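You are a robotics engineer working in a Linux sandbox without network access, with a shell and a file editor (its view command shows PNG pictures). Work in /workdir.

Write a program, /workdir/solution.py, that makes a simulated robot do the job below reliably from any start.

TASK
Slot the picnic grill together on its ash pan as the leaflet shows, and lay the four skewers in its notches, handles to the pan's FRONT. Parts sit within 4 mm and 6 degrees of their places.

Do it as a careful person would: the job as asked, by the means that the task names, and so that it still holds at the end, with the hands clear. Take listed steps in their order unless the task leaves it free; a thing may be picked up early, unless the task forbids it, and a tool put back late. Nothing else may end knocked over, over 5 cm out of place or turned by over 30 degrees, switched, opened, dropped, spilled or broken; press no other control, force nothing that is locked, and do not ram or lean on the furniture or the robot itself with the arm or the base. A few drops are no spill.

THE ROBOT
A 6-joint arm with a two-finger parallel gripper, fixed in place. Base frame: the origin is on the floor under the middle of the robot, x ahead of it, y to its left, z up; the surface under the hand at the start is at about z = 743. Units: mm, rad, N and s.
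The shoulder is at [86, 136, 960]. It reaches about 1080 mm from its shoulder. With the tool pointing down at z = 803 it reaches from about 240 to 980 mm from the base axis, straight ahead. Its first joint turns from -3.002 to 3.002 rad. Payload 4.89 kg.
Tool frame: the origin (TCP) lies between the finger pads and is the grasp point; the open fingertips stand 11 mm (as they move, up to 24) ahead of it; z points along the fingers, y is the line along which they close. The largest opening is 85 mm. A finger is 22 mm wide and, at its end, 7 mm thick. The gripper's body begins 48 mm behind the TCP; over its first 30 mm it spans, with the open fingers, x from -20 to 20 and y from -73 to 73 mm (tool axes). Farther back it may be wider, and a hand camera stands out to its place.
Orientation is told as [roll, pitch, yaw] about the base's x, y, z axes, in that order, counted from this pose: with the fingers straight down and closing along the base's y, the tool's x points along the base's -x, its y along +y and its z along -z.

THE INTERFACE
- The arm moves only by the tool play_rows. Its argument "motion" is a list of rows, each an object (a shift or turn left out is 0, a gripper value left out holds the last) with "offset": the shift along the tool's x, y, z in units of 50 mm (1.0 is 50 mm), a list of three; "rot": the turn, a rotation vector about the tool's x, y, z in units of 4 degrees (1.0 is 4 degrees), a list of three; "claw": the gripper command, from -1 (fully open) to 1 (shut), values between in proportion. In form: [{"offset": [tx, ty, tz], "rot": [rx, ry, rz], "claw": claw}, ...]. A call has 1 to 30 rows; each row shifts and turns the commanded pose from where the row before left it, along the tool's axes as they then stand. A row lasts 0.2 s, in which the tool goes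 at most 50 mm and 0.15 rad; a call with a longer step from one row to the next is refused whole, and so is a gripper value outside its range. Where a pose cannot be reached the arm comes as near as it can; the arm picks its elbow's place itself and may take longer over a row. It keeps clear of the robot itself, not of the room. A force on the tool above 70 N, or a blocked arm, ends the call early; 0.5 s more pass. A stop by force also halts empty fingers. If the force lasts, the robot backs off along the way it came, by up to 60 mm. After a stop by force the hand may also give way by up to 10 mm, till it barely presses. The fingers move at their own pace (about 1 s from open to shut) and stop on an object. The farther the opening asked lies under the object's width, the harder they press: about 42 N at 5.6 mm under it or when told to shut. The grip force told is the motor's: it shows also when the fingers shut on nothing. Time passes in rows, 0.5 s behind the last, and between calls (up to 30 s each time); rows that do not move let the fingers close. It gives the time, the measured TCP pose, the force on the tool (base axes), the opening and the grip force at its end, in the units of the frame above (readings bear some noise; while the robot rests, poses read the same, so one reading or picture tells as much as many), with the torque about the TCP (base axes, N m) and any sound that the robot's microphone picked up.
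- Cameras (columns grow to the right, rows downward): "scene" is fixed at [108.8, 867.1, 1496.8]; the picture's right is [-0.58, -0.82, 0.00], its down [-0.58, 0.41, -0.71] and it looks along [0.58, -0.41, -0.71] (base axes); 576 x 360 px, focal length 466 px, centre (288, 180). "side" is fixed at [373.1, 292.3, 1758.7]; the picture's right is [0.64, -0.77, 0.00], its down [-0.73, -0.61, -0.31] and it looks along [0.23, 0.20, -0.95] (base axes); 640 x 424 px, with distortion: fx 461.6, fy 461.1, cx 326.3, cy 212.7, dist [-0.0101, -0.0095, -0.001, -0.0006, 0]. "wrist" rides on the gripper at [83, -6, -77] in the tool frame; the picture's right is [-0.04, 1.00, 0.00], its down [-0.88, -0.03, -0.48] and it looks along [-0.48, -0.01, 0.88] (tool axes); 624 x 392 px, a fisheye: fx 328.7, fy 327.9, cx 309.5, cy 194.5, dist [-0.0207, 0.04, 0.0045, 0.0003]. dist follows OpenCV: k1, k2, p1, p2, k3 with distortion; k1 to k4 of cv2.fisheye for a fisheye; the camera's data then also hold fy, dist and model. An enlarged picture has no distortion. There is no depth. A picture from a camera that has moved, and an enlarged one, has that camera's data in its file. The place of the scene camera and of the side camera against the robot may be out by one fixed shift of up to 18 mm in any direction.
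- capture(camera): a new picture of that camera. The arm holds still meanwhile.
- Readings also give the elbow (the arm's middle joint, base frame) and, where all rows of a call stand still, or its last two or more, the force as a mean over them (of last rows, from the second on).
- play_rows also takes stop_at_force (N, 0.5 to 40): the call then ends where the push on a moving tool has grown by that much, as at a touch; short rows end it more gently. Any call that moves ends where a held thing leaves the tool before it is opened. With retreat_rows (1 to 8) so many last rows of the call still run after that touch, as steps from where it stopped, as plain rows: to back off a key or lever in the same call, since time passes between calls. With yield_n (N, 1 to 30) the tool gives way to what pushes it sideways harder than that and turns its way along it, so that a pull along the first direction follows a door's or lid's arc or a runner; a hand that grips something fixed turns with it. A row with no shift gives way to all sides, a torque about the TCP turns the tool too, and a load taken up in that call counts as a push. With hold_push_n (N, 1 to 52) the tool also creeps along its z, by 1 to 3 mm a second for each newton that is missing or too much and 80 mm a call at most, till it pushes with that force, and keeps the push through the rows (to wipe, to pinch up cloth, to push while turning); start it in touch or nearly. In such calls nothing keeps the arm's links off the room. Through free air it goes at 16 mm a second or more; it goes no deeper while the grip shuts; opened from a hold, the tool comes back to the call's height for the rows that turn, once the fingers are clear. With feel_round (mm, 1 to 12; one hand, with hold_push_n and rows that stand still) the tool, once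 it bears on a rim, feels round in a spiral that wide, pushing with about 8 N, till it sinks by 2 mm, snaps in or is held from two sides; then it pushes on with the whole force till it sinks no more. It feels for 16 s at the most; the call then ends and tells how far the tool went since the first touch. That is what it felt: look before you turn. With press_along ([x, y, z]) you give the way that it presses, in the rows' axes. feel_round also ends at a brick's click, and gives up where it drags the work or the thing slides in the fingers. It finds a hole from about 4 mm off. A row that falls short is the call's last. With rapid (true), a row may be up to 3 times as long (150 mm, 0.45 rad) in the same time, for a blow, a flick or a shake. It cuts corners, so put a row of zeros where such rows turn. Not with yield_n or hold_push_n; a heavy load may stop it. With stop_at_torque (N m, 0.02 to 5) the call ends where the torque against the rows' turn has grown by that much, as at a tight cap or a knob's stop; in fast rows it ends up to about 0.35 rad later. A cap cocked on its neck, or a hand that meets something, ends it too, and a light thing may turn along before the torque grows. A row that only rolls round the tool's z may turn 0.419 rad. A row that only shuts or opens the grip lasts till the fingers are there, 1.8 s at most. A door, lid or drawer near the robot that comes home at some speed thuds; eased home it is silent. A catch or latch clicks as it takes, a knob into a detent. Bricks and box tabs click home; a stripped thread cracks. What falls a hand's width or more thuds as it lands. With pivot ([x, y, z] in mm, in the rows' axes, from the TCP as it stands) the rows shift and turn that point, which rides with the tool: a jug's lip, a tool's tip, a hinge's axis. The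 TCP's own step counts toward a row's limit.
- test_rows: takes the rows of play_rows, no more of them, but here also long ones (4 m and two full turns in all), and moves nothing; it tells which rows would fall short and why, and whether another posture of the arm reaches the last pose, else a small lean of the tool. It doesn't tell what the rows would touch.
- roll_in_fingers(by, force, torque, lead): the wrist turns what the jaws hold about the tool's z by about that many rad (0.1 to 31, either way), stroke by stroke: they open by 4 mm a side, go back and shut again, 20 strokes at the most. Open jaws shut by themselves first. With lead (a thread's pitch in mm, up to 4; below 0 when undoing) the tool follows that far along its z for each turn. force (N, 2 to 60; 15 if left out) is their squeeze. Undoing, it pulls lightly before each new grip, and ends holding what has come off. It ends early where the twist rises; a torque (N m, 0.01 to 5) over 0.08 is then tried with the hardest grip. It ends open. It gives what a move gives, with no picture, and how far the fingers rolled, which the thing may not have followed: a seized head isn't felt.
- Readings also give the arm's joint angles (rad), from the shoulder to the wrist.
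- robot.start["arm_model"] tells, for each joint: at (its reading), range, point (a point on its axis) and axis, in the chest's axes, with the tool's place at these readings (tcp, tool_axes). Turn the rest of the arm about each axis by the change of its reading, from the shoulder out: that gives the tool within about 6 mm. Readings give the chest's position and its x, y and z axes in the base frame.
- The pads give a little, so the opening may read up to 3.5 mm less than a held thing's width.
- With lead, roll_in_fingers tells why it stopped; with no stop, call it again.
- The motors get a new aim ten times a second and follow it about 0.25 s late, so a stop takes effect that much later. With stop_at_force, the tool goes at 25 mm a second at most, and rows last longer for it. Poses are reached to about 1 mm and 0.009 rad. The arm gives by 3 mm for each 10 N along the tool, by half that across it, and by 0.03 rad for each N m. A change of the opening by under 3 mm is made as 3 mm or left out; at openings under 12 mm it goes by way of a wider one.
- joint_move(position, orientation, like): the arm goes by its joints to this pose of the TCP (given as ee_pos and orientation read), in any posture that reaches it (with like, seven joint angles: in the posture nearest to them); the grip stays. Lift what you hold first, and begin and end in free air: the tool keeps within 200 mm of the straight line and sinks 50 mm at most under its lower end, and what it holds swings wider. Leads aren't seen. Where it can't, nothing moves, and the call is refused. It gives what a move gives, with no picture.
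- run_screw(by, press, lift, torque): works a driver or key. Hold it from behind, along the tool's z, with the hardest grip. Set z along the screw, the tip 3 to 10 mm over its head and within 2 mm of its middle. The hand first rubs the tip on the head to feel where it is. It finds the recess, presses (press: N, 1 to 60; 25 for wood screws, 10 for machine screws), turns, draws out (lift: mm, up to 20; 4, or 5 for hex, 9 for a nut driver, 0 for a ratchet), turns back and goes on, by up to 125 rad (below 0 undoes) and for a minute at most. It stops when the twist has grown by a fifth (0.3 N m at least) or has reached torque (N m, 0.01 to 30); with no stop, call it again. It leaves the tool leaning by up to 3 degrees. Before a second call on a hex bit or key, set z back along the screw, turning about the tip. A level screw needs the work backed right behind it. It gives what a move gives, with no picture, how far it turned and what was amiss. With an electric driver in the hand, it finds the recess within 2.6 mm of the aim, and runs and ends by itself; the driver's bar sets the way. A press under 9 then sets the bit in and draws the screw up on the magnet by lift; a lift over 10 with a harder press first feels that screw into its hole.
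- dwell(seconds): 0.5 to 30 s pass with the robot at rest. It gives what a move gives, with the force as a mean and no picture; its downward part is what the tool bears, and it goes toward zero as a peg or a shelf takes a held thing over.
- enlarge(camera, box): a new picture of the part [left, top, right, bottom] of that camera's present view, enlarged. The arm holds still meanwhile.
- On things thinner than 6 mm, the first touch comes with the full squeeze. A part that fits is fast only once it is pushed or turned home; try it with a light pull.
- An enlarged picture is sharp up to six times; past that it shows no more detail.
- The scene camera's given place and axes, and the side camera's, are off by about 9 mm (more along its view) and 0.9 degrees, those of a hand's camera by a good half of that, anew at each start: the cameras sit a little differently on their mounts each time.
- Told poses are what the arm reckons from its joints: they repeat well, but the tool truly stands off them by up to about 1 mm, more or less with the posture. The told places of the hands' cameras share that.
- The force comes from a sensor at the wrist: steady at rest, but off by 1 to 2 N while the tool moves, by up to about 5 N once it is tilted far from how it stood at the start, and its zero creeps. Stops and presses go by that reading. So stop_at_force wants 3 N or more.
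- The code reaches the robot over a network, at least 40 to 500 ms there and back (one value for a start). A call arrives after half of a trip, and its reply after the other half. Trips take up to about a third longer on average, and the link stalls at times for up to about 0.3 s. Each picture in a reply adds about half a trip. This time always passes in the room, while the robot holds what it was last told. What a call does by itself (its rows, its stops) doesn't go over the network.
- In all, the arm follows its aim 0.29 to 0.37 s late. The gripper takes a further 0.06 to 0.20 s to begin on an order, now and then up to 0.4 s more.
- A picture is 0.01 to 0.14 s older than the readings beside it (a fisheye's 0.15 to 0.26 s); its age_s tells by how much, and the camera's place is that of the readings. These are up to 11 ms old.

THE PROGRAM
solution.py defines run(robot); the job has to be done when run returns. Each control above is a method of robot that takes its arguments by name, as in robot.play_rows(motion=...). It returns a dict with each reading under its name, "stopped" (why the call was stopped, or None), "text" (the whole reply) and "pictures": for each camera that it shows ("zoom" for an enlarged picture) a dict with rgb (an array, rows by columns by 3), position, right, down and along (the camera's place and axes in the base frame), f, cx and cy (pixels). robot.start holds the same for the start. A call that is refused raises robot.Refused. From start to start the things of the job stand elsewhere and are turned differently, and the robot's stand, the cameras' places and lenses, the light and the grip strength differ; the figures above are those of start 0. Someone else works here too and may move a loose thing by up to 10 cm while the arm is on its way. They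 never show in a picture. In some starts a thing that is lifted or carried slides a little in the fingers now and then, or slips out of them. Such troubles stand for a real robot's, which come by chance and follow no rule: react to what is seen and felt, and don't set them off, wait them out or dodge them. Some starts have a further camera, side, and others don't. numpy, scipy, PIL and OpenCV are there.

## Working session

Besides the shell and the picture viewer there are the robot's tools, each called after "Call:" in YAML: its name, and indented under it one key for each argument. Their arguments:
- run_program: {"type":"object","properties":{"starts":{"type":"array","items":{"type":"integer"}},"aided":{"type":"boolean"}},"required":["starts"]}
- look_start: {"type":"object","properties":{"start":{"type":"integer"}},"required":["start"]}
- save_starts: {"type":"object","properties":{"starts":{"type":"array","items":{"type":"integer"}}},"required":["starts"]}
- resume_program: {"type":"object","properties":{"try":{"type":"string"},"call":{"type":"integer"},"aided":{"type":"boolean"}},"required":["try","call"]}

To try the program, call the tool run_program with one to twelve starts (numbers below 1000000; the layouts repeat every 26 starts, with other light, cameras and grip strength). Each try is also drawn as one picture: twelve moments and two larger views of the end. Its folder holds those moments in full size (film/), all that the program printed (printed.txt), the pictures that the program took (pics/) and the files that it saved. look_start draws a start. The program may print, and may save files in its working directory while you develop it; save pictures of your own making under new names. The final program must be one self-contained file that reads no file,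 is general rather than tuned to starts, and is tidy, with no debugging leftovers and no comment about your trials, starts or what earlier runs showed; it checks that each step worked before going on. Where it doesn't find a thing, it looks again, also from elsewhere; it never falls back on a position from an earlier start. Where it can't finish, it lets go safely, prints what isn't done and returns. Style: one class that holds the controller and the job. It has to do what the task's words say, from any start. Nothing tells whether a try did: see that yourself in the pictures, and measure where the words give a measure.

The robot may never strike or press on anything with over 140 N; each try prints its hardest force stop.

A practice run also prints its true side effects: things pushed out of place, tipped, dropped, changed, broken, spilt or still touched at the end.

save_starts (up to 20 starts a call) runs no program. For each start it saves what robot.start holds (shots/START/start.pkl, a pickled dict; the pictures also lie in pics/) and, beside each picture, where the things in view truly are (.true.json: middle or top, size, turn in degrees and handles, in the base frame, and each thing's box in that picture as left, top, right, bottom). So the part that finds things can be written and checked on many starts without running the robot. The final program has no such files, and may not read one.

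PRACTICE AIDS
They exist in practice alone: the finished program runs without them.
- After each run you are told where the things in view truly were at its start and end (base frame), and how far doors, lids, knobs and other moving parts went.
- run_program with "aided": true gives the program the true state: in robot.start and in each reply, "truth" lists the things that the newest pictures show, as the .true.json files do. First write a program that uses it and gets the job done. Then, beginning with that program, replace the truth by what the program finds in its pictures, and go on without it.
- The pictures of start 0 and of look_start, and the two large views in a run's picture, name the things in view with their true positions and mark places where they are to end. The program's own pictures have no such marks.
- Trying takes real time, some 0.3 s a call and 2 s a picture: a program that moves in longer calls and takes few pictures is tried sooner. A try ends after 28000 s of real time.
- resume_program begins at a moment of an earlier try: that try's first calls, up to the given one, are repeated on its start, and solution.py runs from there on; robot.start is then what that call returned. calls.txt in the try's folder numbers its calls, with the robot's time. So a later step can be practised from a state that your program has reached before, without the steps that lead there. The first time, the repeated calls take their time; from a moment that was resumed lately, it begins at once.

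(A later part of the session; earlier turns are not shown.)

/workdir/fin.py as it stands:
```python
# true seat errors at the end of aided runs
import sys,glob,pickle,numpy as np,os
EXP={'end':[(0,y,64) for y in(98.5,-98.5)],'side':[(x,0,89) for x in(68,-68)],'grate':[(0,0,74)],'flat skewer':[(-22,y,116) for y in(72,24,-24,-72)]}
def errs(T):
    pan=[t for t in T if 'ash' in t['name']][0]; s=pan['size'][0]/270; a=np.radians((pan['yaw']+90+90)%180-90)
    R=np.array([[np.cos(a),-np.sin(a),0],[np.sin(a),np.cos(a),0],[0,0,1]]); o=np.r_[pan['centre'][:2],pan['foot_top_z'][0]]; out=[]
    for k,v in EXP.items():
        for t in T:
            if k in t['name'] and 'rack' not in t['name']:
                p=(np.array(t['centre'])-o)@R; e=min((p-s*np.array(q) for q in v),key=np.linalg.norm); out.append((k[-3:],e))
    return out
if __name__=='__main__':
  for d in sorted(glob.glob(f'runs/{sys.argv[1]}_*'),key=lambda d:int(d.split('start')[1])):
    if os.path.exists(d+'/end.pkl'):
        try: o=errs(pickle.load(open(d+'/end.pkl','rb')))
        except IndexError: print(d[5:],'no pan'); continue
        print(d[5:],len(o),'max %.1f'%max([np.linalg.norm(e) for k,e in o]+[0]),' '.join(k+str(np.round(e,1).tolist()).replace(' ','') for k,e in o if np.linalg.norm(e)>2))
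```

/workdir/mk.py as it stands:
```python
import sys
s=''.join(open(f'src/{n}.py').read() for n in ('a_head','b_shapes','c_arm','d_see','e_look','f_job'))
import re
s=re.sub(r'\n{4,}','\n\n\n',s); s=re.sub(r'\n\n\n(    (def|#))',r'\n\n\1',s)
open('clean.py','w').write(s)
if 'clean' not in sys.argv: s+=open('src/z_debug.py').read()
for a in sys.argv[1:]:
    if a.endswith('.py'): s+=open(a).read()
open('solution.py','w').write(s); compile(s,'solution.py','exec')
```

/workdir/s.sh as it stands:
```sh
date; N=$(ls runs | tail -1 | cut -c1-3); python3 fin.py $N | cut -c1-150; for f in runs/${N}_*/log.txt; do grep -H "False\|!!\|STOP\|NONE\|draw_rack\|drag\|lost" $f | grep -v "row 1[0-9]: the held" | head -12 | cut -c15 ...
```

```bash
cd /workdir; for f in runs/055_*/log.txt; do echo $f; grep "SET UP\|take\|felt\|nudge\|!!" $f | cut -c1-175; done
```

```text
runs/055_start330/log.txt
160#63 take skewer True cost 0.5 G[-87 0 13] z[0.00 0.00 -1.00] lean -0.00 to -0.00 goal 0.00 open 19 spare 189 off[-1.0 -1.1 -0.3] w13.9 g42.9 F[0.3 0.0 0.3] 
248#90 SET UP
301#109 take skewer True cost 6.2 G[-103 -4 24] z[0.56 0.13 -0.81] lean 0.14 to 0.14 goal -0.00 open 19 spare 40 off[-0.8 0.4 0.7] w13.6 g43.4 F[-0.1 -1.9 1.4] 
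331#116 !! ['stopped in row 13: the held thing left the tool; the commanded pose is now the measured one'] [468.2, 145.1, 872.6]
383#137 take skewer True cost 0.3 G[-87 0 13] z[0.00 0.00 -1.00] lean -0.11 to -0.11 goal 0.00 open 28 spare 202 off[-0.4 -1.3 2.1] w13.9 g42.2 F[0.3 0.0 0.2] 
449#157 SET UP
511#176 take skewer True cost 7.9 G[-115 11 20] z[0.30 -0.44 -0.85] lean 0.67 to 0.67 goal -0.11 open 24 spare 61 off[2.1 0.2 -1.1] w13.9 g42.6 F[-0.3 1.1 2.1] 
runs/055_start332/log.txt
173#62 take skewer True cost 0.6 G[-86 0 13] z[0.00 0.00 -1.00] lean -0.00 to -0.00 goal 0.00 open 19 spare 235 off[-0.8 -1.6 0.0] w14.1 g22.8 F[0.1 0.4 0.1] 
268#90 SET UP
327#109 take skewer True cost 7.5 G[-121 13 18] z[0.56 -0.49 -0.66] lean 0.78 to 0.78 goal -0.00 open 23 spare 44 off[-1.1 -0.1 -2.0] w14.1 g22.2 F[-0.6 0.8 1.2] 
345#114 !! ['stopped in row 8: the held thing left the tool; the commanded pose is now the measured one'] [496.7, -72.3, 931.6]
401#134 take skewer True cost 0.9 G[-86 6 12] z[0.00 -0.46 -0.89] lean 0.57 to 0.57 goal -0.00 open 27 spare 78 off[0.3 -0.1 -2.7] w14.1 g22.3 F[-1.1 -0.1 2.6] 
482#159 take skewer True cost 0.6 G[-86 0 13] z[0.00 0.00 -1.00] lean 0.00 to 0.00 goal 0.00 open 19 spare 235 off[-0.4 0.3 0.2] w14.1 g22.7 F[0.1 0.4 0.3] 
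554#180 SET UP
615#200 felt [-1.3 0.3 4.9] [0.05 -0.06 0.02] [555.9 -89.3 764.2]
620#203 nudge [559.8 -125.7 761.2] 
623#204 take skewer False cost 7.8 G[-86 -3 19] z[0.00 0.16 -0.99] lean -0.16 to -0.16 goal 0.00 open 19 spare 95 off[-2.3 -37.5 -56.9] w19.2 g0.0 F[0.1 0.3 -0.3] 
679#223 take skewer True cost 1.9 G[-86 -3 19] z[0.00 0.16 -0.99] lean -0.18 to -0.18 goal 0.00 open 19 spare 65 off[0.3 0.4 0.1] w14.1 g22.4 F[0.2 0.1 0.2] 
runs/055_start333/log.txt
142#62 take skewer True cost 0.2 G[-85 0 13] z[0.00 0.00 -1.00] lean -0.00 to -0.00 goal 0.00 open 27 spare 312 off[-0.1 -0.8 -0.9] w14.0 g32.8 F[-0.7 0.6 0.7] 
224#89 SET UP
274#109 felt [-0.6 0.4 4.4] [0.09 -0.12 0.01] [586.5 -277.1 767.3]
278#112 nudge [585.6 -312.3 764.4] 
280#113 take skewer False cost 7.2 G[-122 -4 23] z[0.56 0.13 -0.81] lean -0.10 to -0.10 goal -0.00 open 23 spare 101 off[-0.6 -35.5 -58.9] w22.7 g0.1 F[0.8 0.9 -0.4] 
330#132 take skewer True cost 1.3 G[-85 0 19] z[0.00 0.00 -1.00] lean 0.00 to 0.00 goal -0.00 open 27 spare 81 off[0.2 -0.1 -0.3] w14.0 g33.3 F[0.0 -0.3 0.4] 
399#157 take skewer True cost 0.2 G[-85 0 13] z[0.00 0.00 -1.00] lean -0.00 to -0.00 goal 0.00 open 27 spare 312 off[-0.0 -0.0 1.4] w14.0 g32.9 F[-0.4 0.8 0.5] 
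461#177 SET UP
511#197 felt [-0.1 -0.0 4.6] [0.13 0.04 0.03] [588.6 -273.3 767.7]
515#200 nudge [587.8 -309.9 764.4] 
517#201 take skewer False cost 14.1 G[-121 14 19] z[0.56 -0.49 -0.66] lean 0.66 to 0.66 goal -0.00 open 23 spare 114 off[-0.6 -38.9 -57.2] w22.7 g0.1 F[0.9 0.4 -0.4] 
567#220 take skewer True cost 2.4 G[-85 3 20] z[0.00 -0.16 -0.99] lean 0.29 to 0.29 goal -0.00 open 27 spare 49 off[-0.2 0.5 0.1] w14.0 g32.8 F[0.2 0.8 1.3] 
runs/055_start335/log.txt
143#63 take skewer True cost 0.7 G[-82 0 13] z[0.00 0.00 -1.00] lean -0.00 to -0.00 goal 0.00 open 18 spare 155 off[0.4 0.6 -0.3] w13.2 g37.1 F[0.5 -0.2 0.6] 
226#90 SET UP
277#110 felt [-0.5 0.5 4.5] [0.12 -0.05 0.00] [554.8 -223.1 773.0]
282#113 nudge [557.8 -259.5 770.2] 
284#114 take skewer False cost 11.1 G[-27 -4 24] z[0.30 0.15 -0.94] lean 0.01 to 0.01 goal -0.00 open 14 spare 56 off[-1.3 -36.6 -61.4] w14.7 g0.0 F[0.2 -0.5 0.1] 
334#134 felt [0.3 0.4 5.6] [0.10 0.02 0.00] [460.2 -219.3 777.7]
338#137 nudge [462.7 -255.1 774.5] 
340#138 take skewer False cost 14.8 G[-117 -7 22] z[0.56 0.26 -0.78] lean -0.52 to -0.52 goal -0.00 open 22 spare 71 off[5.4 -33.9 -54.2] w22.5 g0.0 F[0.3 0.0 -0.5] 
389#157 take skewer True cost 3.0 G[-82 3 19] z[0.00 -0.16 -0.99] lean 0.17 to 0.17 goal -0.00 open 18 spare 74 off[-0.4 0.1 -0.1] w13.2 g36.8 F[0.1 0.2 0.6] 
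459#182 take skewer True cost 0.7 G[-82 0 13] z[0.00 0.00 -1.00] lean 0.00 to 0.00 goal 0.00 open 18 spare 156 off[-0.8 0.2 -0.2] w13.2 g36.5 F[-0.4 -0.1 -0.0] 
522#202 SET UP
571#221 take skewer True cost 12.7 G[-90 11 22] z[0.30 -0.44 -0.85] lean 0.80 to 0.80 goal 0.00 open 26 spare 23 off[0.5 -0.8 0.9] w13.2 g37.0 F[-0.3 0.9 0.8] 
610#232 !! ['stopped in row 8: the held thing left the tool; the commanded pose is now the measured one'] [468.9, 6.5, 789.3]
```

```bash
cd /workdir && python3 mk.py
```

```text
(no output)
```

Call:
run_program:
  starts: [330,417,418,419,421,422,423,424]
  aided: true

```text
start 330: the program ran to its end; ended at 1115 s after 404 calls; force stops 0; side effects: none; picture: runs/056_start330/film.png
truly, at the start (base frame, mm): steel ash pan middle [536.0, 358.0, 759.0], turned -82.0 degrees; black end plate middle [559.0, 780.0, 811.0], turned 7.0 degrees; red side plate middle [574.0, 650.0, 786.0], turned -173.0 degrees; black end plate middle [566.0, 714.0, 811.0], turned 7.0 degrees; red side plate middle [582.0, 584.0, 786.0], turned -173.0 degrees; fire grate middle [568.0, -7.0, 764.0], turned 179.0 degrees; flat skewer middle [577.0, 196.0, 763.0], turned -104.0 degrees; flat skewer middle [572.0, 148.0, 763.0], turned -91.0 degrees; flat skewer middle [577.0, 112.0, 763.0], turned -91.0 degrees; flat skewer middle [570.0, 80.0, 763.0], turned -91.0 degrees; skewer board middle [570.0, 64.0, 751.0], turned -91.0 degrees
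truly, at the end (base frame, mm): steel ash pan middle [536.0, 358.0, 759.0], turned -82.0 degrees; black end plate middle [523.0, 458.0, 806.0], turned 8.0 degrees; red side plate middle [467.0, 348.0, 832.0], turned 98.0 degrees; black end plate middle [550.0, 258.0, 806.0], turned -172.0 degrees; red side plate middle [606.0, 367.0, 832.0], turned -82.0 degrees; fire grate middle [536.0, 357.0, 816.0], turned -82.0 degrees; flat skewer middle [504.0, 427.0, 860.0], turned -82.0 degrees; flat skewer middle [511.0, 379.0, 860.0], turned -82.0 degrees; flat skewer middle [517.0, 330.0, 860.0], turned -82.0 degrees; flat skewer middle [525.0, 282.0, 860.0], turned -82.0 degrees; plate rack middle [570.0, 685.0, 758.0], turned -83.0 degrees; picnic grill leaflet middle [889.0, 424.0, 873.0], turned -97.0 degrees; skewer board middle [570.0, 64.0, 751.0], turned -91.0 degrees
The grill is built and the four skewers lie in its notches.

start 417: the program ran to its end; ended at 945 s after 414 calls; force stops 0; side effects: none; picture: runs/056_start417/film.png
truly, at the start (base frame, mm): steel ash pan middle [639.0, 414.0, 755.0], turned -84.0 degrees; black end plate middle [584.0, 855.0, 805.0], turned -1.0 degrees; red side plate middle [587.0, 736.0, 780.0], turned 19.0 degrees; black end plate middle [583.0, 791.0, 805.0], turned -1.0 degrees; red side plate middle [581.0, 666.0, 780.0], turned 179.0 degrees; fire grate middle [641.0, 51.0, 761.0], turned -178.0 degrees; flat skewer middle [635.0, 231.0, 762.0], turned -88.0 degrees; flat skewer middle [645.0, 199.0, 762.0], turned -88.0 degrees; flat skewer middle [637.0, 165.0, 762.0], turned -88.0 degrees; flat skewer middle [649.0, 138.0, 762.0], turned -89.0 degrees; skewer board middle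 [639.0, 118.0, 749.0], turned -88.0 degrees
truly, at the end (base frame, mm): steel ash pan middle [639.0, 414.0, 755.0], turned -85.0 degrees; black end plate middle [631.0, 511.0, 800.0], turned 5.0 degrees; red side plate middle [573.0, 408.0, 825.0], turned 95.0 degrees; black end plate middle [648.0, 318.0, 800.0], turned -175.0 degrees; red side plate middle [705.0, 420.0, 825.0], turned 95.0 degrees; fire grate middle [639.0, 415.0, 810.0], turned -85.0 degrees; flat skewer middle [616.0, 436.0, 851.0], turned -85.0 degrees; flat skewer middle [612.0, 482.0, 851.0], turned -85.0 degrees; flat skewer middle [624.0, 343.0, 851.0], turned -85.0 degrees; flat skewer middle [619.0, 389.0, 851.0], turned -85.0 degrees; picnic grill leaflet middle [976.0, 489.0, 870.0], turned -96.0 degrees; plate rack middle [580.0, 740.0, 753.0], turned -92.0 degrees; skewer board middle [639.0, 118.0, 749.0], turned -88.0 degrees
truly, parts that move: brown carton back bottom flap turns from 90 (shut) to 0 (open) degrees: 0 at the start, 0 to 0 on the way, 0 at the end; brown carton right bottom flap turns from 90 (shut) to 0 (open) degrees: -0 at the start, -0 to -0 on the way, -0 at the end; brown carton front bottom flap turns from 90 (shut) to 0 (open) degrees: 0 at the start, 0 to 0 on the way, 0 at the end
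The grill is built and the four skewers lie in its notches.

start 418: the program ran to its end; ended at 1208 s after 404 calls; force stops 0; side effects: none; picture: runs/056_start418/film.png
truly, at the start (base frame, mm): steel ash pan middle [553.0, 339.0, 761.0], turned -84.0 degrees; black end plate middle [514.0, 738.0, 813.0], turned 4.0 degrees; red side plate middle [523.0, 609.0, 788.0], turned -176.0 degrees; black end plate middle [519.0, 672.0, 813.0], turned 4.0 degrees; red side plate middle [528.0, 543.0, 788.0], turned -176.0 degrees; fire grate middle [537.0, -42.0, 767.0], turned 174.0 degrees; flat skewer middle [557.0, 141.0, 767.0], turned -96.0 degrees; flat skewer middle [553.0, 108.0, 767.0], turned -96.0 degrees; flat skewer middle [550.0, 75.0, 767.0], turned -96.0 degrees; flat skewer middle [546.0, 42.0, 767.0], turned -96.0 degrees; plate rack middle [521.0, 645.0, 760.0], turned -86.0 degrees
truly, at the end (base frame, mm): steel ash pan middle [553.0, 340.0, 761.0], turned -83.0 degrees; black end plate middle [542.0, 439.0, 808.0], turned 7.0 degrees; red side plate middle [484.0, 332.0, 834.0], turned -83.0 degrees; black end plate middle [565.0, 240.0, 808.0], turned -174.0 degrees; red side plate middle [622.0, 348.0, 834.0], turned -84.0 degrees; fire grate middle [552.0, 339.0, 818.0], turned -83.0 degrees; flat skewer middle [523.0, 409.0, 861.0], turned -83.0 degrees; flat skewer middle [527.0, 362.0, 861.0], turned -83.0 degrees; flat skewer middle [540.0, 264.0, 861.0], turned -83.0 degrees; flat skewer middle [533.0, 314.0, 861.0], turned -83.0 degrees; plate rack middle [521.0, 645.0, 760.0], turned -86.0 degrees; picnic grill leaflet middle [889.0, 321.0, 876.0], turned -78.0 degrees
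The grill is built and the four skewers lie in its notches.

start 419: the program ran to its end; ended at 961 s after 390 calls; force stops 0; side effects: none; picture: runs/056_start419/film.png
truly, at the start (base frame, mm): steel ash pan middle [673.0, 334.0, 755.0], turned -87.0 degrees; black end plate middle [651.0, 707.0, 803.0], turned -1.0 degrees; red side plate middle [650.0, 587.0, 779.0], turned -1.0 degrees; black end plate middle [651.0, 646.0, 803.0], turned -1.0 degrees; red side plate middle [650.0, 506.0, 779.0], turned 5.0 degrees; fire grate middle [685.0, -64.0, 761.0], turned -177.0 degrees; flat skewer middle [651.0, 173.0, 742.0], turned 91.0 degrees; flat skewer middle [670.0, 93.0, 762.0], turned -90.0 degrees; flat skewer middle [695.0, 62.0, 762.0], turned -85.0 degrees; flat skewer middle [693.0, 25.0, 762.0], turned -87.0 degrees; skewer board middle [693.0, 9.0, 749.0], turned -87.0 degrees
truly, at the end (base frame, mm): steel ash pan middle [674.0, 334.0, 755.0], turned -88.0 degrees; black end plate middle [671.0, 428.0, 798.0], turned 2.0 degrees; red side plate middle [738.0, 337.0, 822.0], turned 92.0 degrees; black end plate middle [677.0, 241.0, 798.0], turned -178.0 degrees; red side plate middle [610.0, 332.0, 822.0], turned 92.0 degrees; fire grate middle [674.0, 336.0, 808.0], turned 92.0 degrees; flat skewer middle [653.0, 356.0, 848.0], turned -88.0 degrees; flat skewer middle [651.0, 402.0, 848.0], turned -88.0 degrees; flat skewer middle [655.0, 311.0, 848.0], turned -88.0 degrees; flat skewer middle [655.0, 266.0, 848.0], turned -88.0 degrees; plate rack middle [651.0, 619.0, 753.0], turned -91.0 degrees; picnic grill leaflet middle [1005.0, 364.0, 870.0], turned -99.0 degrees
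truly, parts that move: brown carton back bottom flap turns from 90 (shut) to 0 (open) degrees: 0 at the start, 0 to 0 on the way, 0 at the end; brown carton right bottom flap turns from 90 (shut) to 0 (open) degrees: -0 at the start, -0 to -0 on the way, -0 at the end
The grill is built and the four skewers lie in its notches.

start 421: the program ran to its end; ended at 804 s after 341 calls; force stops 0; side effects: none; picture: runs/056_start421/film.png
truly, at the start (base frame, mm): steel ash pan middle [647.0, 274.0, 749.0], turned -82.0 degrees; black end plate middle [717.0, 685.0, 801.0], turned -15.0 degrees; red side plate middle [684.0, 560.0, 776.0], turned 165.0 degrees; black end plate middle [701.0, 622.0, 801.0], turned -15.0 degrees; red side plate middle [668.0, 497.0, 776.0], turned 165.0 degrees; fire grate middle [690.0, -115.0, 755.0], turned -157.0 degrees; flat skewer middle [645.0, 82.0, 755.0], turned -81.0 degrees; flat skewer middle [631.0, 42.0, 755.0], turned -76.0 degrees; flat skewer middle [662.0, 12.0, 755.0], turned -76.0 degrees; flat skewer middle [669.0, -19.0, 755.0], turned -76.0 degrees
truly, at the end (base frame, mm): steel ash pan middle [647.0, 274.0, 749.0], turned -82.0 degrees; black end plate middle [632.0, 373.0, 796.0], turned 8.0 degrees; red side plate middle [579.0, 264.0, 821.0], turned -82.0 degrees; black end plate middle [661.0, 176.0, 796.0], turned -172.0 degrees; red side plate middle [715.0, 284.0, 821.0], turned -82.0 degrees; fire grate middle [646.0, 274.0, 806.0], turned -82.0 degrees; flat skewer middle [615.0, 343.0, 849.0], turned -81.0 degrees; flat skewer middle [622.0, 294.0, 849.0], turned -82.0 degrees; flat skewer middle [629.0, 247.0, 849.0], turned -82.0 degrees; flat skewer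 middle [635.0, 198.0, 849.0], turned -81.0 degrees; plate rack middle [693.0, 594.0, 748.0], turned -105.0 degrees; picnic grill leaflet middle [999.0, 267.0, 864.0], turned -85.0 degrees; skewer board middle [672.0, -32.0, 743.0], turned -77.0 degrees
The grill is built and the four skewers lie in its notches.

start 422: the program ran to its end; ended at 865 s after 358 calls; force stops 0; side effects: none; picture: runs/056_start422/film.png
truly, at the start (base frame, mm): steel ash pan middle [556.0, 427.0, 764.0], turned -83.0 degrees; black end plate middle [503.0, 816.0, 813.0], turned 12.0 degrees; red side plate middle [529.0, 695.0, 789.0], turned 12.0 degrees; black end plate middle [516.0, 754.0, 813.0], turned 12.0 degrees; red side plate middle [543.0, 634.0, 789.0], turned -168.0 degrees; fire grate middle [562.0, 66.0, 770.0], turned -176.0 degrees; flat skewer middle [549.0, 249.0, 770.0], turned -85.0 degrees; flat skewer middle [552.0, 208.0, 770.0], turned -86.0 degrees; flat skewer middle [554.0, 177.0, 770.0], turned -86.0 degrees; flat skewer middle [556.0, 145.0, 770.0], turned -86.0 degrees
truly, at the end (base frame, mm): steel ash pan middle [557.0, 427.0, 764.0], turned -83.0 degrees; black end plate middle [545.0, 522.0, 809.0], turned 7.0 degrees; red side plate middle [491.0, 419.0, 833.0], turned 97.0 degrees; black end plate middle [569.0, 333.0, 809.0], turned -173.0 degrees; red side plate middle [622.0, 435.0, 833.0], turned -82.0 degrees; fire grate middle [556.0, 428.0, 818.0], turned -83.0 degrees; flat skewer middle [526.0, 493.0, 859.0], turned -82.0 degrees; flat skewer middle [538.0, 401.0, 859.0], turned -82.0 degrees; flat skewer middle [545.0, 355.0, 859.0], turned -82.0 degrees; flat skewer middle [533.0, 447.0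, 859.0], turned -82.0 degrees; plate rack middle [522.0, 728.0, 763.0], turned -77.0 degrees; picnic grill leaflet middle [888.0, 443.0, 879.0], turned -71.0 degrees; skewer board middle [558.0, 131.0, 758.0], turned -86.0 degrees
The grill is built and the four skewers lie in its notches.

start 423: the program ran to its end; ended at 996 s after 383 calls; force stops 0; side effects: none; picture: runs/056_start423/film.png
truly, at the start (base frame, mm): steel ash pan middle [682.0, 290.0, 756.0], turned -85.0 degrees; black end plate middle [585.0, 689.0, 808.0], turned 13.0 degrees; red side plate middle [615.0, 562.0, 782.0], turned 13.0 degrees; black end plate middle [601.0, 624.0, 808.0], turned 13.0 degrees; red side plate middle [631.0, 497.0, 782.0], turned 13.0 degrees; fire grate middle [686.0, -99.0, 762.0], turned -175.0 degrees; flat skewer middle [677.0, 130.0, 760.0], turned -101.0 degrees; flat skewer middle [686.0, 68.0, 762.0], turned -82.0 degrees; flat skewer middle [691.0, 32.0, 762.0], turned -82.0 degrees; flat skewer middle [696.0, -4.0, 762.0], turned -82.0 degrees; plate rack middle [607.0, 597.0, 754.0], turned -77.0 degrees
truly, at the end (base frame, mm): steel ash pan middle [683.0, 290.0, 756.0], turned -85.0 degrees; black end plate middle [675.0, 391.0, 803.0], turned 5.0 degrees; red side plate middle [613.0, 285.0, 829.0], turned 94.0 degrees; black end plate middle [691.0, 189.0, 803.0], turned -175.0 degrees; red side plate middle [752.0, 296.0, 829.0], turned 94.0 degrees; fire grate middle [683.0, 290.0, 813.0], turned -85.0 degrees; flat skewer middle [654.0, 362.0, 856.0], turned -86.0 degrees; flat skewer middle [661.0, 264.0, 856.0], turned -85.0 degrees; flat skewer middle [667.0, 216.0, 856.0], turned -85.0 degrees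; flat skewer middle [659.0, 313.0, 856.0], turned -85.0 degrees; picnic grill leaflet middle [996.0, 306.0, 870.0], turned -67.0 degrees; plate rack middle [607.0, 597.0, 754.0], turned -77.0 degrees; skewer board middle [698.0, -21.0, 749.0], turned -82.0 degrees
The grill is built and the four skewers lie in its notches.

start 424: the program ran to its end; ended at 975 s after 358 calls; force stops 0; side effects: none; picture: runs/056_start424/film.png
truly, at the start (base frame, mm): steel ash pan middle [567.0, 318.0, 750.0], turned -80.0 degrees; black end plate middle [576.0, 722.0, 801.0], turned -6.0 degrees; red side plate middle [562.0, 596.0, 776.0], turned 174.0 degrees; black end plate middle [569.0, 658.0, 801.0], turned -6.0 degrees; red side plate middle [538.0, 539.0, 776.0], turned 157.0 degrees; fire grate middle [624.0, -79.0, 757.0], turned -179.0 degrees; flat skewer middle [592.0, 116.0, 758.0], turned -92.0 degrees; flat skewer middle [608.0, 72.0, 758.0], turned -87.0 degrees; flat skewer middle [610.0, 38.0, 758.0], turned -87.0 degrees; flat skewer middle [609.0, 12.0, 758.0], turned -86.0 degrees
truly, at the end (base frame, mm): steel ash pan middle [567.0, 319.0, 750.0], turned -80.0 degrees; black end plate middle [551.0, 415.0, 796.0], turned 10.0 degrees; red side plate middle [634.0, 330.0, 821.0], turned -80.0 degrees; black end plate middle [584.0, 222.0, 796.0], turned -170.0 degrees; red side plate middle [501.0, 307.0, 821.0], turned 100.0 degrees; fire grate middle [568.0, 318.0, 806.0], turned 100.0 degrees; flat skewer middle [535.0, 385.0, 848.0], turned -80.0 degrees; flat skewer middle [542.0, 338.0, 848.0], turned -80.0 degrees; flat skewer middle [559.0, 245.0, 848.0], turned -80.0 degrees; flat skewer middle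 [550.0, 292.0, 848.0], turned -80.0 degrees; picnic grill leaflet middle [898.0, 341.0, 865.0], turned -90.0 degrees; plate rack middle [566.0, 630.0, 749.0], turned -96.0 degrees
The grill is built and the four skewers lie in its notches.
```

```bash
cd /workdir && sh s.sh
```

```text
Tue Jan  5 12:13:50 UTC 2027
056_start330 9 max 1.4 
056_start417 9 max 1.3 
056_start418 9 max 1.4 
056_start419 9 max 2.2 ate[0.1,2.0,0.8]
056_start421 9 max 1.2 
056_start422 9 max 1.5 
056_start423 9 max 1.7 
056_start424 9 max 2.2 wer[1.9,-1.2,0.4]
330/log.txt:298#106 !! ['heard: thud', 'stopped in row 6: the held thing left the tool; the commanded pose is now the measured one'] [52
330/log.txt:298#106 travel STOP [1 -0 83] F[0.7 -0.9 0.1] 
330/log.txt:298#106 put False left[0.6 -0.5 133.4] F[0.7 -0.9 0.1] held False 
417/log.txt:172#79 draw_rack None 
417/log.txt:246#112 draw_rack None 
418/log.txt:1089#360 !! ['stopped in row 5: the held thing left the tool; the commanded pose is now the measured one'] [461.3, 76.3, 838
418/log.txt:1089#360 travel STOP [9 -180 -89] F[-0.1 0.7 -0.5] 
418/log.txt:1089#360 put False left[9.4 -180.1 -34.3] F[-0.1 0.7 -0.5] held False 
```

Call:
run_program:
  starts: [425,426,427,428,429,430,431,440]
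  aided: true

```text
start 425: the program ran to its end; ended at 1249 s after 512 calls; force stops 0; side effects: none; picture: runs/057_start425/film.png
truly, at the start (base frame, mm): steel ash pan middle [627.0, 190.0, 764.0], turned -81.0 degrees; black end plate middle [652.0, 606.0, 813.0], turned 0.0 degrees; red side plate middle [652.0, 484.0, 789.0], turned -165.0 degrees; black end plate middle [652.0, 544.0, 813.0], turned 0.0 degrees; red side plate middle [652.0, 421.0, 789.0], turned 180.0 degrees; fire grate middle [593.0, -186.0, 770.0], turned 177.0 degrees; flat skewer middle [608.0, 8.0, 770.0], turned -93.0 degrees; flat skewer middle [596.0, -32.0, 770.0], turned -99.0 degrees; flat skewer middle [604.0, -64.0, 770.0], turned -93.0 degrees; flat skewer middle [603.0, -94.0, 770.0], turned -89.0 degrees; plate rack middle [652.0, 518.0, 762.0], turned -90.0 degrees
truly, at the end (base frame, mm): steel ash pan middle [628.0, 188.0, 764.0], turned -79.0 degrees; black end plate middle [610.0, 281.0, 808.0], turned 11.0 degrees; red side plate middle [692.0, 200.0, 832.0], turned 101.0 degrees; black end plate middle [645.0, 95.0, 808.0], turned -169.0 degrees; red side plate middle [563.0, 175.0, 832.0], turned -79.0 degrees; fire grate middle [627.0, 188.0, 818.0], turned 102.0 degrees; flat skewer middle [619.0, 115.0, 858.0], turned -78.0 degrees; flat skewer middle [611.0, 161.0, 858.0], turned -78.0 degrees; flat skewer middle [601.0, 206.0, 858.0], turned -78.0 degrees; flat skewer middle [590.0, 250.0, 858.0], turned -78.0 degrees; plate rack middle [652.0, 518.0, 762.0], turned -90.0 degrees; picnic grill leaflet middle [958.0, 151.0, 879.0], turned -112.0 degrees; skewer board middle [601.0, -116.0, 758.0], turned -93.0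 degrees
Not done: skewer; 1 skewer(s) couldn't be seated.

start 426: the program ran to its end; ended at 1189 s after 478 calls; force stops 0; side effects: none; picture: runs/057_start426/film.png
truly, at the start (base frame, mm): steel ash pan middle [586.0, 283.0, 759.0], turned -81.0 degrees; black end plate middle [603.0, 683.0, 809.0], turned -5.0 degrees; red side plate middle [593.0, 559.0, 785.0], turned 175.0 degrees; black end plate middle [598.0, 619.0, 809.0], turned -5.0 degrees; red side plate middle [579.0, 522.0, 785.0], turned 166.0 degrees; fire grate middle [646.0, -74.0, 766.0], turned -174.0 degrees; flat skewer middle [628.0, 100.0, 767.0], turned -84.0 degrees; flat skewer middle [632.0, 68.0, 767.0], turned -84.0 degrees; flat skewer middle [635.0, 37.0, 767.0], turned -84.0 degrees; flat skewer middle [638.0, 6.0, 767.0], turned -84.0 degrees; skewer board middle [640.0, -9.0, 754.0], turned -84.0 degrees
truly, at the end (base frame, mm): steel ash pan middle [586.0, 283.0, 759.0], turned -81.0 degrees; black end plate middle [571.0, 379.0, 804.0], turned 9.0 degrees; red side plate middle [521.0, 273.0, 829.0], turned -81.0 degrees; black end plate middle [601.0, 188.0, 804.0], turned -171.0 degrees; red side plate middle [652.0, 294.0, 829.0], turned -81.0 degrees; fire grate middle [586.0, 283.0, 814.0], turned -81.0 degrees; flat skewer middle [553.0, 349.0, 855.0], turned -81.0 degrees; flat skewer middle [560.0, 303.0, 855.0], turned -81.0 degrees; flat skewer middle [576.0, 211.0, 855.0], turned -81.0 degrees; flat skewer middle [569.0, 256.0, 855.0], turned -81.0 degrees; picnic grill leaflet middle [915.0, 275.0, 874.0], turned -86.0 degrees; plate rack middle [596.0, 592.0, 758.0], turned -95.0 degrees; skewer board middle [640.0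, -9.0, 754.0], turned -84.0 degrees
The grill is built and the four skewers lie in its notches.

start 427: the program ran to its end; ended at 867 s after 345 calls; force stops 0; side effects: none; picture: runs/057_start427/film.png
truly, at the start (base frame, mm): steel ash pan middle [683.0, 264.0, 751.0], turned -90.0 degrees; black end plate middle [685.0, 657.0, 800.0], turned -178.0 degrees; red side plate middle [689.0, 539.0, 776.0], turned 174.0 degrees; black end plate middle [695.0, 599.0, 800.0], turned -6.0 degrees; red side plate middle [682.0, 477.0, 776.0], turned 174.0 degrees; fire grate middle [693.0, -121.0, 757.0], turned 179.0 degrees; flat skewer middle [674.0, 57.0, 758.0], turned -90.0 degrees; flat skewer middle [695.0, 25.0, 758.0], turned -91.0 degrees; flat skewer middle [695.0, -7.0, 758.0], turned -91.0 degrees; flat skewer middle [694.0, -39.0, 758.0], turned -91.0 degrees
truly, at the end (base frame, mm): steel ash pan middle [682.0, 264.0, 751.0], turned -90.0 degrees; black end plate middle [682.0, 359.0, 796.0], turned 0.0 degrees; red side plate middle [617.0, 264.0, 820.0], turned -90.0 degrees; black end plate middle [683.0, 169.0, 796.0], turned -180.0 degrees; red side plate middle [749.0, 264.0, 820.0], turned -90.0 degrees; fire grate middle [682.0, 263.0, 805.0], turned 90.0 degrees; flat skewer middle [661.0, 195.0, 846.0], turned -90.0 degrees; flat skewer middle [661.0, 242.0, 846.0], turned -90.0 degrees; flat skewer middle [662.0, 334.0, 846.0], turned -90.0 degrees; flat skewer middle [661.0, 287.0, 846.0], turned -90.0 degrees; picnic grill leaflet middle [959.0, 301.0, 867.0], turned -90.0 degrees; plate rack middle [693.0, 573.0, 750.0], turned -96.0 degrees
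The grill is built and the four skewers lie in its notches.

start 428: the program ran to its end; ended at 868 s after 343 calls; force stops 0; side effects: none; picture: runs/057_start428/film.png
truly, at the start (base frame, mm): steel ash pan middle [621.0, 312.0, 764.0], turned -83.0 degrees; black end plate middle [628.0, 730.0, 817.0], turned 178.0 degrees; red side plate middle [639.0, 583.0, 791.0], turned 160.0 degrees; black end plate middle [609.0, 673.0, 817.0], turned -162.0 degrees; red side plate middle [621.0, 523.0, 791.0], turned 178.0 degrees; fire grate middle [656.0, -95.0, 770.0], turned -168.0 degrees; flat skewer middle [615.0, 102.0, 770.0], turned -78.0 degrees; flat skewer middle [623.0, 67.0, 770.0], turned -78.0 degrees; flat skewer middle [626.0, 33.0, 770.0], turned -81.0 degrees; flat skewer middle [637.0, -5.0, 770.0], turned -78.0 degrees; plate rack middle [624.0, 628.0, 763.0], turned -92.0 degrees
truly, at the end (base frame, mm): steel ash pan middle [621.0, 312.0, 764.0], turned -83.0 degrees; black end plate middle [635.0, 209.0, 812.0], turned -173.0 degrees; red side plate middle [551.0, 302.0, 838.0], turned -83.0 degrees; black end plate middle [608.0, 413.0, 812.0], turned 7.0 degrees; red side plate middle [692.0, 320.0, 838.0], turned -83.0 degrees; fire grate middle [622.0, 311.0, 823.0], turned -83.0 degrees; flat skewer middle [595.0, 333.0, 866.0], turned -83.0 degrees; flat skewer middle [609.0, 234.0, 866.0], turned -82.0 degrees; flat skewer middle [601.0, 284.0, 866.0], turned -82.0 degrees; flat skewer middle [588.0, 383.0, 866.0], turned -83.0 degrees; plate rack middle [624.0, 627.0, 763.0], turned -92.0 degrees; picnic grill leaflet middle [991.0, 324.0, 878.0], turned -92.0 degrees
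The grill is built and the four skewers lie in its notches.

start 429: the program ran to its end; ended at 829 s after 349 calls; force stops 0; side effects: none; picture: runs/057_start429/film.png
truly, at the start (base frame, mm): steel ash pan middle [590.0, 358.0, 748.0], turned -82.0 degrees; black end plate middle [532.0, 751.0, 800.0], turned 13.0 degrees; red side plate middle [562.0, 626.0, 775.0], turned -6.0 degrees; black end plate middle [547.0, 687.0, 800.0], turned 13.0 degrees; red side plate middle [577.0, 562.0, 775.0], turned -167.0 degrees; fire grate middle [579.0, -43.0, 754.0], turned 170.0 degrees; flat skewer middle [609.0, 134.0, 753.0], turned -100.0 degrees; flat skewer middle [611.0, 102.0, 753.0], turned -99.0 degrees; flat skewer middle [604.0, 66.0, 753.0], turned -104.0 degrees; flat skewer middle [593.0, 38.0, 753.0], turned -100.0 degrees; skewer board middle [590.0, 23.0, 741.0], turned -100.0 degrees; picnic grill leaflet middle [901.0, 395.0, 863.0], turned -76.0 degrees
truly, at the end (base frame, mm): steel ash pan middle [590.0, 359.0, 748.0], turned -82.0 degrees; black end plate middle [577.0, 457.0, 795.0], turned 8.0 degrees; red side plate middle [658.0, 367.0, 820.0], turned 98.0 degrees; black end plate middle [604.0, 260.0, 795.0], turned -172.0 degrees; red side plate middle [522.0, 349.0, 820.0], turned 98.0 degrees; fire grate middle [591.0, 358.0, 805.0], turned -82.0 degrees; flat skewer middle [565.0, 379.0, 847.0], turned -82.0 degrees; flat skewer middle [573.0, 331.0, 847.0], turned -82.0 degrees; flat skewer middle [579.0, 283.0, 847.0], turned -82.0 degrees; flat skewer middle [558.0, 427.0, 847.0], turned -82.0 degrees; picnic grill leaflet middle [901.0, 395.0, 863.0], turned -76.0 degrees; plate rack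 middle [554.0, 660.0, 747.0], turned -77.0 degrees
The grill is built and the four skewers lie in its notches.

start 430: the program ran to its end; ended at 1137 s after 419 calls; force stops 0; side effects: none; picture: runs/057_start430/film.png
truly, at the start (base frame, mm): steel ash pan middle [696.0, 329.0, 760.0], turned -82.0 degrees; black end plate middle [741.0, 752.0, 812.0], turned -14.0 degrees; red side plate middle [710.0, 624.0, 786.0], turned 166.0 degrees; black end plate middle [725.0, 687.0, 812.0], turned -14.0 degrees; red side plate middle [694.0, 559.0, 786.0], turned 166.0 degrees; fire grate middle [696.0, -40.0, 765.0], turned -180.0 degrees; flat skewer middle [695.0, 142.0, 764.0], turned -90.0 degrees; flat skewer middle [695.0, 110.0, 764.0], turned -90.0 degrees; flat skewer middle [708.0, 80.0, 764.0], turned -88.0 degrees; flat skewer middle [710.0, 44.0, 764.0], turned -91.0 degrees
truly, at the end (base frame, mm): steel ash pan middle [695.0, 327.0, 760.0], turned -82.0 degrees; black end plate middle [681.0, 427.0, 807.0], turned 8.0 degrees; red side plate middle [627.0, 317.0, 833.0], turned 99.0 degrees; black end plate middle [711.0, 227.0, 807.0], turned -172.0 degrees; red side plate middle [766.0, 337.0, 833.0], turned -82.0 degrees; fire grate middle [697.0, 328.0, 817.0], turned -82.0 degrees; flat skewer middle [670.0, 349.0, 860.0], turned -82.0 degrees; flat skewer middle [677.0, 300.0, 860.0], turned -82.0 degrees; flat skewer middle [684.0, 251.0, 860.0], turned -82.0 degrees; flat skewer middle [663.0, 397.0, 860.0], turned -82.0 degrees; picnic grill leaflet middle [1034.0, 363.0, 874.0], turned -102.0 degrees; plate rack middle [712.0, 639.0, 758.0], turned -103.0 degrees; skewer board middle [696.0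, 29.0, 752.0], turned -90.0 degrees
The grill is built and the four skewers lie in its notches.

start 431: the program ran to its end; ended at 1382 s after 411 calls; force stops 0; side effects: mg end0 on the floor; picture: runs/057_start431/film.png
truly, at the start (base frame, mm): steel ash pan middle [698.0, 257.0, 764.0], turned -96.0 degrees; black end plate middle [676.0, 686.0, 817.0], turned -7.0 degrees; red side plate middle [659.0, 553.0, 791.0], turned 173.0 degrees; black end plate middle [667.0, 618.0, 817.0], turned -7.0 degrees; red side plate middle [650.0, 485.0, 791.0], turned 173.0 degrees; fire grate middle [648.0, -135.0, 770.0], turned 178.0 degrees; flat skewer middle [643.0, 64.0, 770.0], turned -101.0 degrees; flat skewer middle [654.0, 25.0, 770.0], turned -92.0 degrees; flat skewer middle [637.0, -10.0, 770.0], turned -96.0 degrees; flat skewer middle [652.0, -46.0, 770.0], turned -92.0 degrees
truly, at the end (base frame, mm): steel ash pan middle [698.0, 257.0, 764.0], turned -96.0 degrees; black end plate middle [422.0, 309.0, 12.0], turned 48.0 degrees; red side plate middle [659.0, 553.0, 791.0], turned 173.0 degrees; black end plate middle [710.0, 359.0, 812.0], turned -6.0 degrees; red side plate middle [650.0, 485.0, 791.0], turned 173.0 degrees; fire grate middle [648.0, -135.0, 770.0], turned 178.0 degrees; flat skewer middle [643.0, 64.0, 770.0], turned -101.0 degrees; flat skewer middle [654.0, 25.0, 770.0], turned -92.0 degrees; flat skewer middle [637.0, -10.0, 770.0], turned -96.0 degrees; flat skewer middle [652.0, -46.0, 770.0], turned -92.0 degrees; plate rack middle [663.0, 589.0, 762.0], turned -97.0 degrees
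Not done: end plate, side plate, grate, skewer; 1 end plate(s) can't be found.

start 440: the program ran to its end; ended at 1331 s after 467 calls; force stops 0; side effects: none; picture: runs/057_start440/film.png
truly, at the start (base frame, mm): steel ash pan middle [615.0, 450.0, 765.0], turned -79.0 degrees; black end plate middle [561.0, 877.0, 817.0], turned 9.0 degrees; red side plate middle [581.0, 748.0, 792.0], turned 9.0 degrees; black end plate middle [571.0, 811.0, 817.0], turned 9.0 degrees; red side plate middle [591.0, 682.0, 792.0], turned -171.0 degrees; fire grate middle [667.0, 75.0, 771.0], turned -170.0 degrees; flat skewer middle [636.0, 257.0, 769.0], turned -80.0 degrees; flat skewer middle [641.0, 224.0, 769.0], turned -80.0 degrees; flat skewer middle [647.0, 191.0, 769.0], turned -78.0 degrees; flat skewer middle [653.0, 158.0, 769.0], turned -80.0 degrees; skewer board middle [655.0, 143.0, 758.0], turned -80.0 degrees
truly, at the end (base frame, mm): steel ash pan middle [614.0, 445.0, 765.0], turned -79.0 degrees; black end plate middle [594.0, 544.0, 812.0], turned 11.0 degrees; red side plate middle [545.0, 431.0, 838.0], turned 101.0 degrees; black end plate middle [633.0, 346.0, 812.0], turned -169.0 degrees; red side plate middle [682.0, 459.0, 838.0], turned -79.0 degrees; fire grate middle [613.0, 445.0, 823.0], turned 101.0 degrees; flat skewer middle [586.0, 464.0, 866.0], turned -79.0 degrees; flat skewer middle [578.0, 512.0, 866.0], turned -78.0 degrees; flat skewer middle [605.0, 368.0, 866.0], turned -79.0 degrees; flat skewer middle [596.0, 416.0, 866.0], turned -79.0 degrees; picnic grill leaflet middle [930.0, 533.0, 880.0], turned -94.0 degrees; plate rack middle [575.0, 781.0, 764.0], turned -81.0 degrees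; skewer board middle [655.0, 143.0, 758.0], turned -80.0 degrees
The grill is built and the four skewers lie in its notches.
```

```bash
cd /workdir && sh s.sh
```

```text
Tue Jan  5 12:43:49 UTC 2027
057_start425 9 max 4.5 wer[-4.3,-1.2,0.3]
057_start426 9 max 1.2 
057_start427 9 max 1.5 
057_start428 9 max 1.7 
057_start429 9 max 1.9 
057_start430 9 max 2.2 ate[2.1,0.7,-0.2]
057_start431 9 max 851.7 end[-279.9,-80.7,-800.3] ide[1.8,290.3,-47.6] ide[-0.0,221.7,-47.6] ate[-8.8,-395.1,-52.8] wer[-11.4,-122.0,-97.0] wer[3.6,-1
057_start440 9 max 1.4 
426/log.txt:864#338 travel STOP [69 -247 -42] F[0.0 0.0 0.2] 
426/log.txt:864#338 put False left[69.0 -247.2 13.1] F[0.0 0.0 0.2] held False 
426/log.txt:931#366 !! ['stopped in row 8: the held thing left the tool; the commanded pose is now the measured one'] [557.1, -0.9, 857.
426/log.txt:931#366 travel STOP [70 -242 -67] F[-0.1 -0.7 -0.3] 
426/log.txt:931#366 put False left[69.8 -242.2 -11.6] F[-0.1 -0.7 -0.3] held False 
426/log.txt:1073#427 travel STOP [40 -118 3] F[-0.1 -1.5 0.3] 
426/log.txt:1073#427 put False left[40.2 -117.8 58.3] F[-0.1 -1.5 0.3] held False 
430/log.txt:145#55 plan NONE 1 end s0.77 t2/1 e[0.7 0.0 0.3] y0.6 
430/log.txt:204#79 draw_rack None 
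430/log.txt:292#112 draw_rack None 
431/log.txt:201#81 !! ['heard: thud', 'stopped in row 4: the held thing left the tool; the commanded pose is now the measured one'] [707
431/log.txt:201#81 travel STOP [-2 -7 108] F[0.6 -0.5 0.3] 
431/log.txt:201#81 put False left[-1.8 -7.4 157.6] F[0.6 -0.5 0.3] held False 
431/log.txt:312#123 travel STOP [-1 -2 108] F[0.8 -0.3 0.4] 
431/log.txt:312#123 put False left[-0.8 -1.6 157.9] F[0.8 -0.3 0.4] held False 
431/log.txt:313#124 !! ['heard: thud'] [708.8, 365.3, 1004.8]
440/log.txt:209#76 grill_stands v27 False 
440/log.txt:796#269 grill_stands v60 False 
440/log.txt:1225#424 travel STOP [41 -179 -32] F[-0.5 -0.5 0.8] 
440/log.txt:1225#424 put False left[41.1 -178.6 23.1] F[-0.5 -0.5 0.8] held False 
```

```bash
cd /workdir && grep -v "strain\|effort" runs/057_start425/log.txt | awk '/take skewer/{n++} n>=4' | grep -v "confirm.*ske.*seat\[-\?[01]\.. -\?[01]\.. " | head -32 | cut -c1-170; echo; grep "ash" runs/057_start425/log.txt | cut -c1-80 | sed -n '2,12p'; echo; grep -v "effort" runs/057_start431/log.txt | awk '/take end/{n++} n>=1' | head -30 | cut -c1-190
```

```text
966#381 take skewer True cost 0.8 G[-82 -2 13] z[0.00 0.16 -0.99] lean -0.00 to -0.00 goal -0.00 open 26 spare 205 off[-0.1 0.7 -0.0] w13.3 g27.8 F[0.3 0.2 2.2] 
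1019#402 check_grip v97 ske s0.49 t29/29 e[1.7 -2.0 -4.1] y-0.2 G[-83.7 -2.9 17.9] z[0.01 0.16 -0.99] 
1040#408 put True left[0.2 0.4 0.4] F[0.9 2.1 3.3] held True 
1052#416 confirm v99 True ash s0.37 t0/0 e[-1.3 -1.1 -2.2] y0.9  
1052#416 confirm v99 True ske s0.77 t0/0 e[-2.7 -0.2 -1.7] y0.4 seat[-4.4 0.6 0.5] a0.7 
1061#420 confirm v101 True ske s0.83 t0/0 e[-0.8 -0.2 -0.3] y0.6 seat[-2.6 0.1 1.9] a0.8 
1068#424 confirm v103 True ash s0.38 t0/0 e[-1.2 -0.9 -2.3] y0.9  
1068#424 confirm v103 True ske s0.81 t1/0 e[-2.5 -0.2 -1.6] y0.4 seat[-4.4 0.3 0.6] a0.7 
1077#428 confirm v105 True ske s0.85 t0/0 e[-0.6 -0.2 0.1] y0.6 seat[-2.5 -0.0 2.3] a0.8 
1085#432 confirm v107 True ash s0.35 t0/0 e[-1.3 -0.7 -2.3] y0.9  
1085#432 confirm v107 True ske s0.78 t0/0 e[-2.5 -0.2 -1.6] y0.4 seat[-4.5 0.1 0.7] a0.7 
1094#436 confirm v109 True ske s0.82 t0/0 e[-0.7 -0.2 -0.3] y0.6 seat[-2.7 -0.2 2.0] a0.8 
1101#440 confirm v111 True ash s0.40 t0/0 e[-1.3 -1.0 -2.4] y0.9  
1101#440 confirm v111 True ske s0.77 t0/0 e[-2.5 -0.3 -1.8] y0.4 seat[-4.3 0.4 0.5] a0.7 
1110#444 confirm v113 True ske s0.83 t0/0 e[-0.6 -0.2 -0.1] y0.6 seat[-2.4 0.0 2.3] a0.7 
1117#448 confirm v115 True ash s0.37 t0/0 e[-1.3 -0.6 -2.4] y0.9  
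1117#448 confirm v115 True ske s0.76 t0/0 e[-2.7 -0.2 -1.5] y0.4 seat[-4.6 0.1 0.8] a0.7 
1117#448 confirm v115 True ske s0.71 t0/0 e[-1.2 -0.5 1.4] y0.6 seat[-2.6 -0.4 3.7] a0.7 
1133#456 confirm v119 True ash s0.36 t0/0 e[-1.2 -1.0 -2.4] y0.9  
1133#456 confirm v119 True ske s0.78 t1/0 e[-2.6 -0.3 -1.6] y0.4 seat[-4.5 0.3 0.8] a0.7 
1133#456 confirm v119 True ske s0.73 t0/0 e[-1.0 -0.6 1.1] y0.6 seat[-2.4 -0.2 3.5] a0.7 
1142#460 confirm v121 True ske s0.84 t0/0 e[-0.8 -0.0 -0.2] y0.6 seat[-2.7 0.2 2.2] a0.8 
1150#464 confirm v123 True ash s0.33 t0/0 e[-1.4 -0.8 -2.4] y0.9  
1150#464 confirm v123 True ske s0.80 t0/0 e[-2.7 -0.1 -2.0] y0.5 seat[-4.3 0.4 0.4] a0.7 
1150#464 confirm v123 True ske s0.71 t0/0 e[-1.5 -0.7 1.1] y0.6 seat[-2.7 -0.4 3.5] a0.7 
1159#468 confirm v125 True ske s0.82 t0/0 e[-0.7 -0.3 0.2] y0.6 seat[-2.4 -0.2 2.6] a0.7 
1166#472 confirm v127 True ash s0.38 t0/0 e[-1.3 -0.9 -2.4] y0.9  
1166#472 confirm v127 True ske s0.77 t0/0 e[-2.6 -0.3 -1.5] y0.4 seat[-4.5 0.2 1.0] a0.7 
1166#472 confirm v127 True ske s0.71 t0/0 e[-1.1 -0.6 1.4] y0.6 seat[-2.4 -0.3 3.8] a0.7 
1176#476 confirm v129 True ske s0.82 t0/0 e[-0.7 -0.2 0.2] y0.6 seat[-2.5 -0.0 2.6] a0.7 
1183#480 confirm v131 True ash s0.38 t0/0 e[-1.5 -0.9 -2.5] y0.9  
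1183#480 confirm v131 True ske s0.76 t1/0 e[-2.8 -0.7 -1.3] y0.4 seat[-4.4 -0.1 1.1] a0.7 

52#26 find v10 ash pan ash s0.59 t0/0 e[-0.2 -0.9 -0.9] y1.7 
252#102 confirm v33 True ash s0.50 t0/0 e[0.5 -0.8 -1.1] y0.9  
362#143 confirm v39 True ash s0.39 t0/0 e[-0.6 -0.6 -1.9] y0.7  
440#175 confirm v45 True ash s0.51 t0/0 e[-1.0 -0.7 -2.0] y0.7  
542#210 confirm v51 True ash s0.45 t0/0 e[-1.4 -1.0 -2.1] y0.9  
627#241 confirm v57 True ash s0.52 t0/0 e[-1.5 -1.0 -2.1] y0.9  
725#281 confirm v66 True ash s0.54 t0/0 e[-1.5 -0.8 -2.1] y1.0  
835#326 confirm v77 True ash s0.38 t0/0 e[-1.8 -1.0 -2.2] y1.0  
940#370 confirm v88 True ash s0.39 t0/0 e[-1.4 -0.8 -2.2] y0.9  
1052#416 confirm v99 True ash s0.37 t0/0 e[-1.3 -1.1 -2.2] y0.9  
1068#424 confirm v103 True ash s0.38 t0/0 e[-1.2 -0.9 -2.3] y0.9  

154#65 take end plate True cost 0.5 G[0 0 98] z[0.35 0.00 -0.94] lean 0.03 to -0.00 goal 0.00 open 22 spare 34 off[-0.8 0.3 -0.0] w1.9 g18.7 F[-0.1 -0.4 1.2] 
155#66 strain [-0.0 -2.7 -0.2][-0.17 0.02 0.19][676.5 694.7 853.2] 
157#68 strain [0.7 -1.6 -0.3][-0.12 0.00 0.10][676.5 694.3 853.2] 
158#69 strain [0.7 -1.5 -0.3][-0.09 0.10 0.10][676.5 694.3 853.2] 
165#71 strain [0.2 0.1 -3.6][0.04 -0.06 0.04][676.1 694.9 888.4] 
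199#80 check_grip v28 end s0.83 t14/14 e[-0.8 0.5 -0.4] y0.3 G[-0.4 0.0 99.7] z[0.34 0.00 -0.94] 
201#81 !! ['heard: thud', 'stopped in row 4: the held thing left the tool; the commanded pose is now the measured one'] [707.8, 359.8, 1006.5]
201#81 travel STOP [-2 -7 108] F[0.6 -0.5 0.3] 
201#81 put False left[-1.8 -7.4 157.6] F[0.6 -0.5 0.3] held False 
214#88 confirm v30 True ash s0.57 t0/0 e[0.1 0.0 -0.2] y-0.3  
223#94 find v33 end plate end s0.78 t34/33 e[0.5 0.8 -0.9] y-0.3 
242#100 confirm v36 True sid s0.71 t0/0 e[-0.4 0.5 -0.9] y-0.7  
242#100 confirm v36 True sid s0.70 t0/0 e[-0.2 0.7 -1.4] y-0.7  
242#100 find v36 side plate  
242#100 confirm v36 True end s0.67 t1/1 e[0.6 -0.0 -0.0] y-0.6  
242#100 find v36 end plate  
242#100 confirm v36 True pla s0.61 t0/0 e[0.8 0.7 2.2] y-0.6  
252#104 confirm v38 True end s0.76 t33/33 e[0.9 0.6 -0.8] y-0.2 seat[-1.0 28.0 0.2] a33.5 
270#111 take end plate True cost 0.1 G[0 0 98] z[0.00 0.00 -1.00] lean 0.58 to 0.58 goal 0.00 open 22 spare 261 off[0.6 -0.1 0.4] w1.9 g19.1 F[1.6 -0.1 0.3] 
271#112 strain [-0.3 -0.2 0.2][-0.04 -0.02 0.10][705.8 341.2 831.0] 
278#114 strain [0.2 -0.8 -4.2][0.14 0.04 0.03][704.8 331.3 863.6] 
308#122 check_grip v40 end s0.85 t15/14 e[-0.6 0.8 -0.7] y-0.5 G[-0.6 0.0 97.9] z[0.00 0.00 -1.00] 
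312#123 !! ['heard: thud', 'stopped in row 15: the held thing left the tool; the commanded pose is now the measured one'] [708.7, 365.5, 1004.9]
312#123 travel STOP [-1 -2 108] F[0.8 -0.3 0.4] 
312#123 put False left[-0.8 -1.6 157.9] F[0.8 -0.3 0.4] held False 
313#124 !! ['heard: thud'] [708.8, 365.3, 1004.8]
323#130 confirm v42 True ash s0.66 t0/0 e[-0.0 -0.1 -0.3] y-0.3  
333#136 find v45 end plate  cpu10
355#142 find v48 end plate  cpu10
375#146 confirm v50 True end s0.73 t2/1 e[0.3 0.3 0.1] y-0.7  
```

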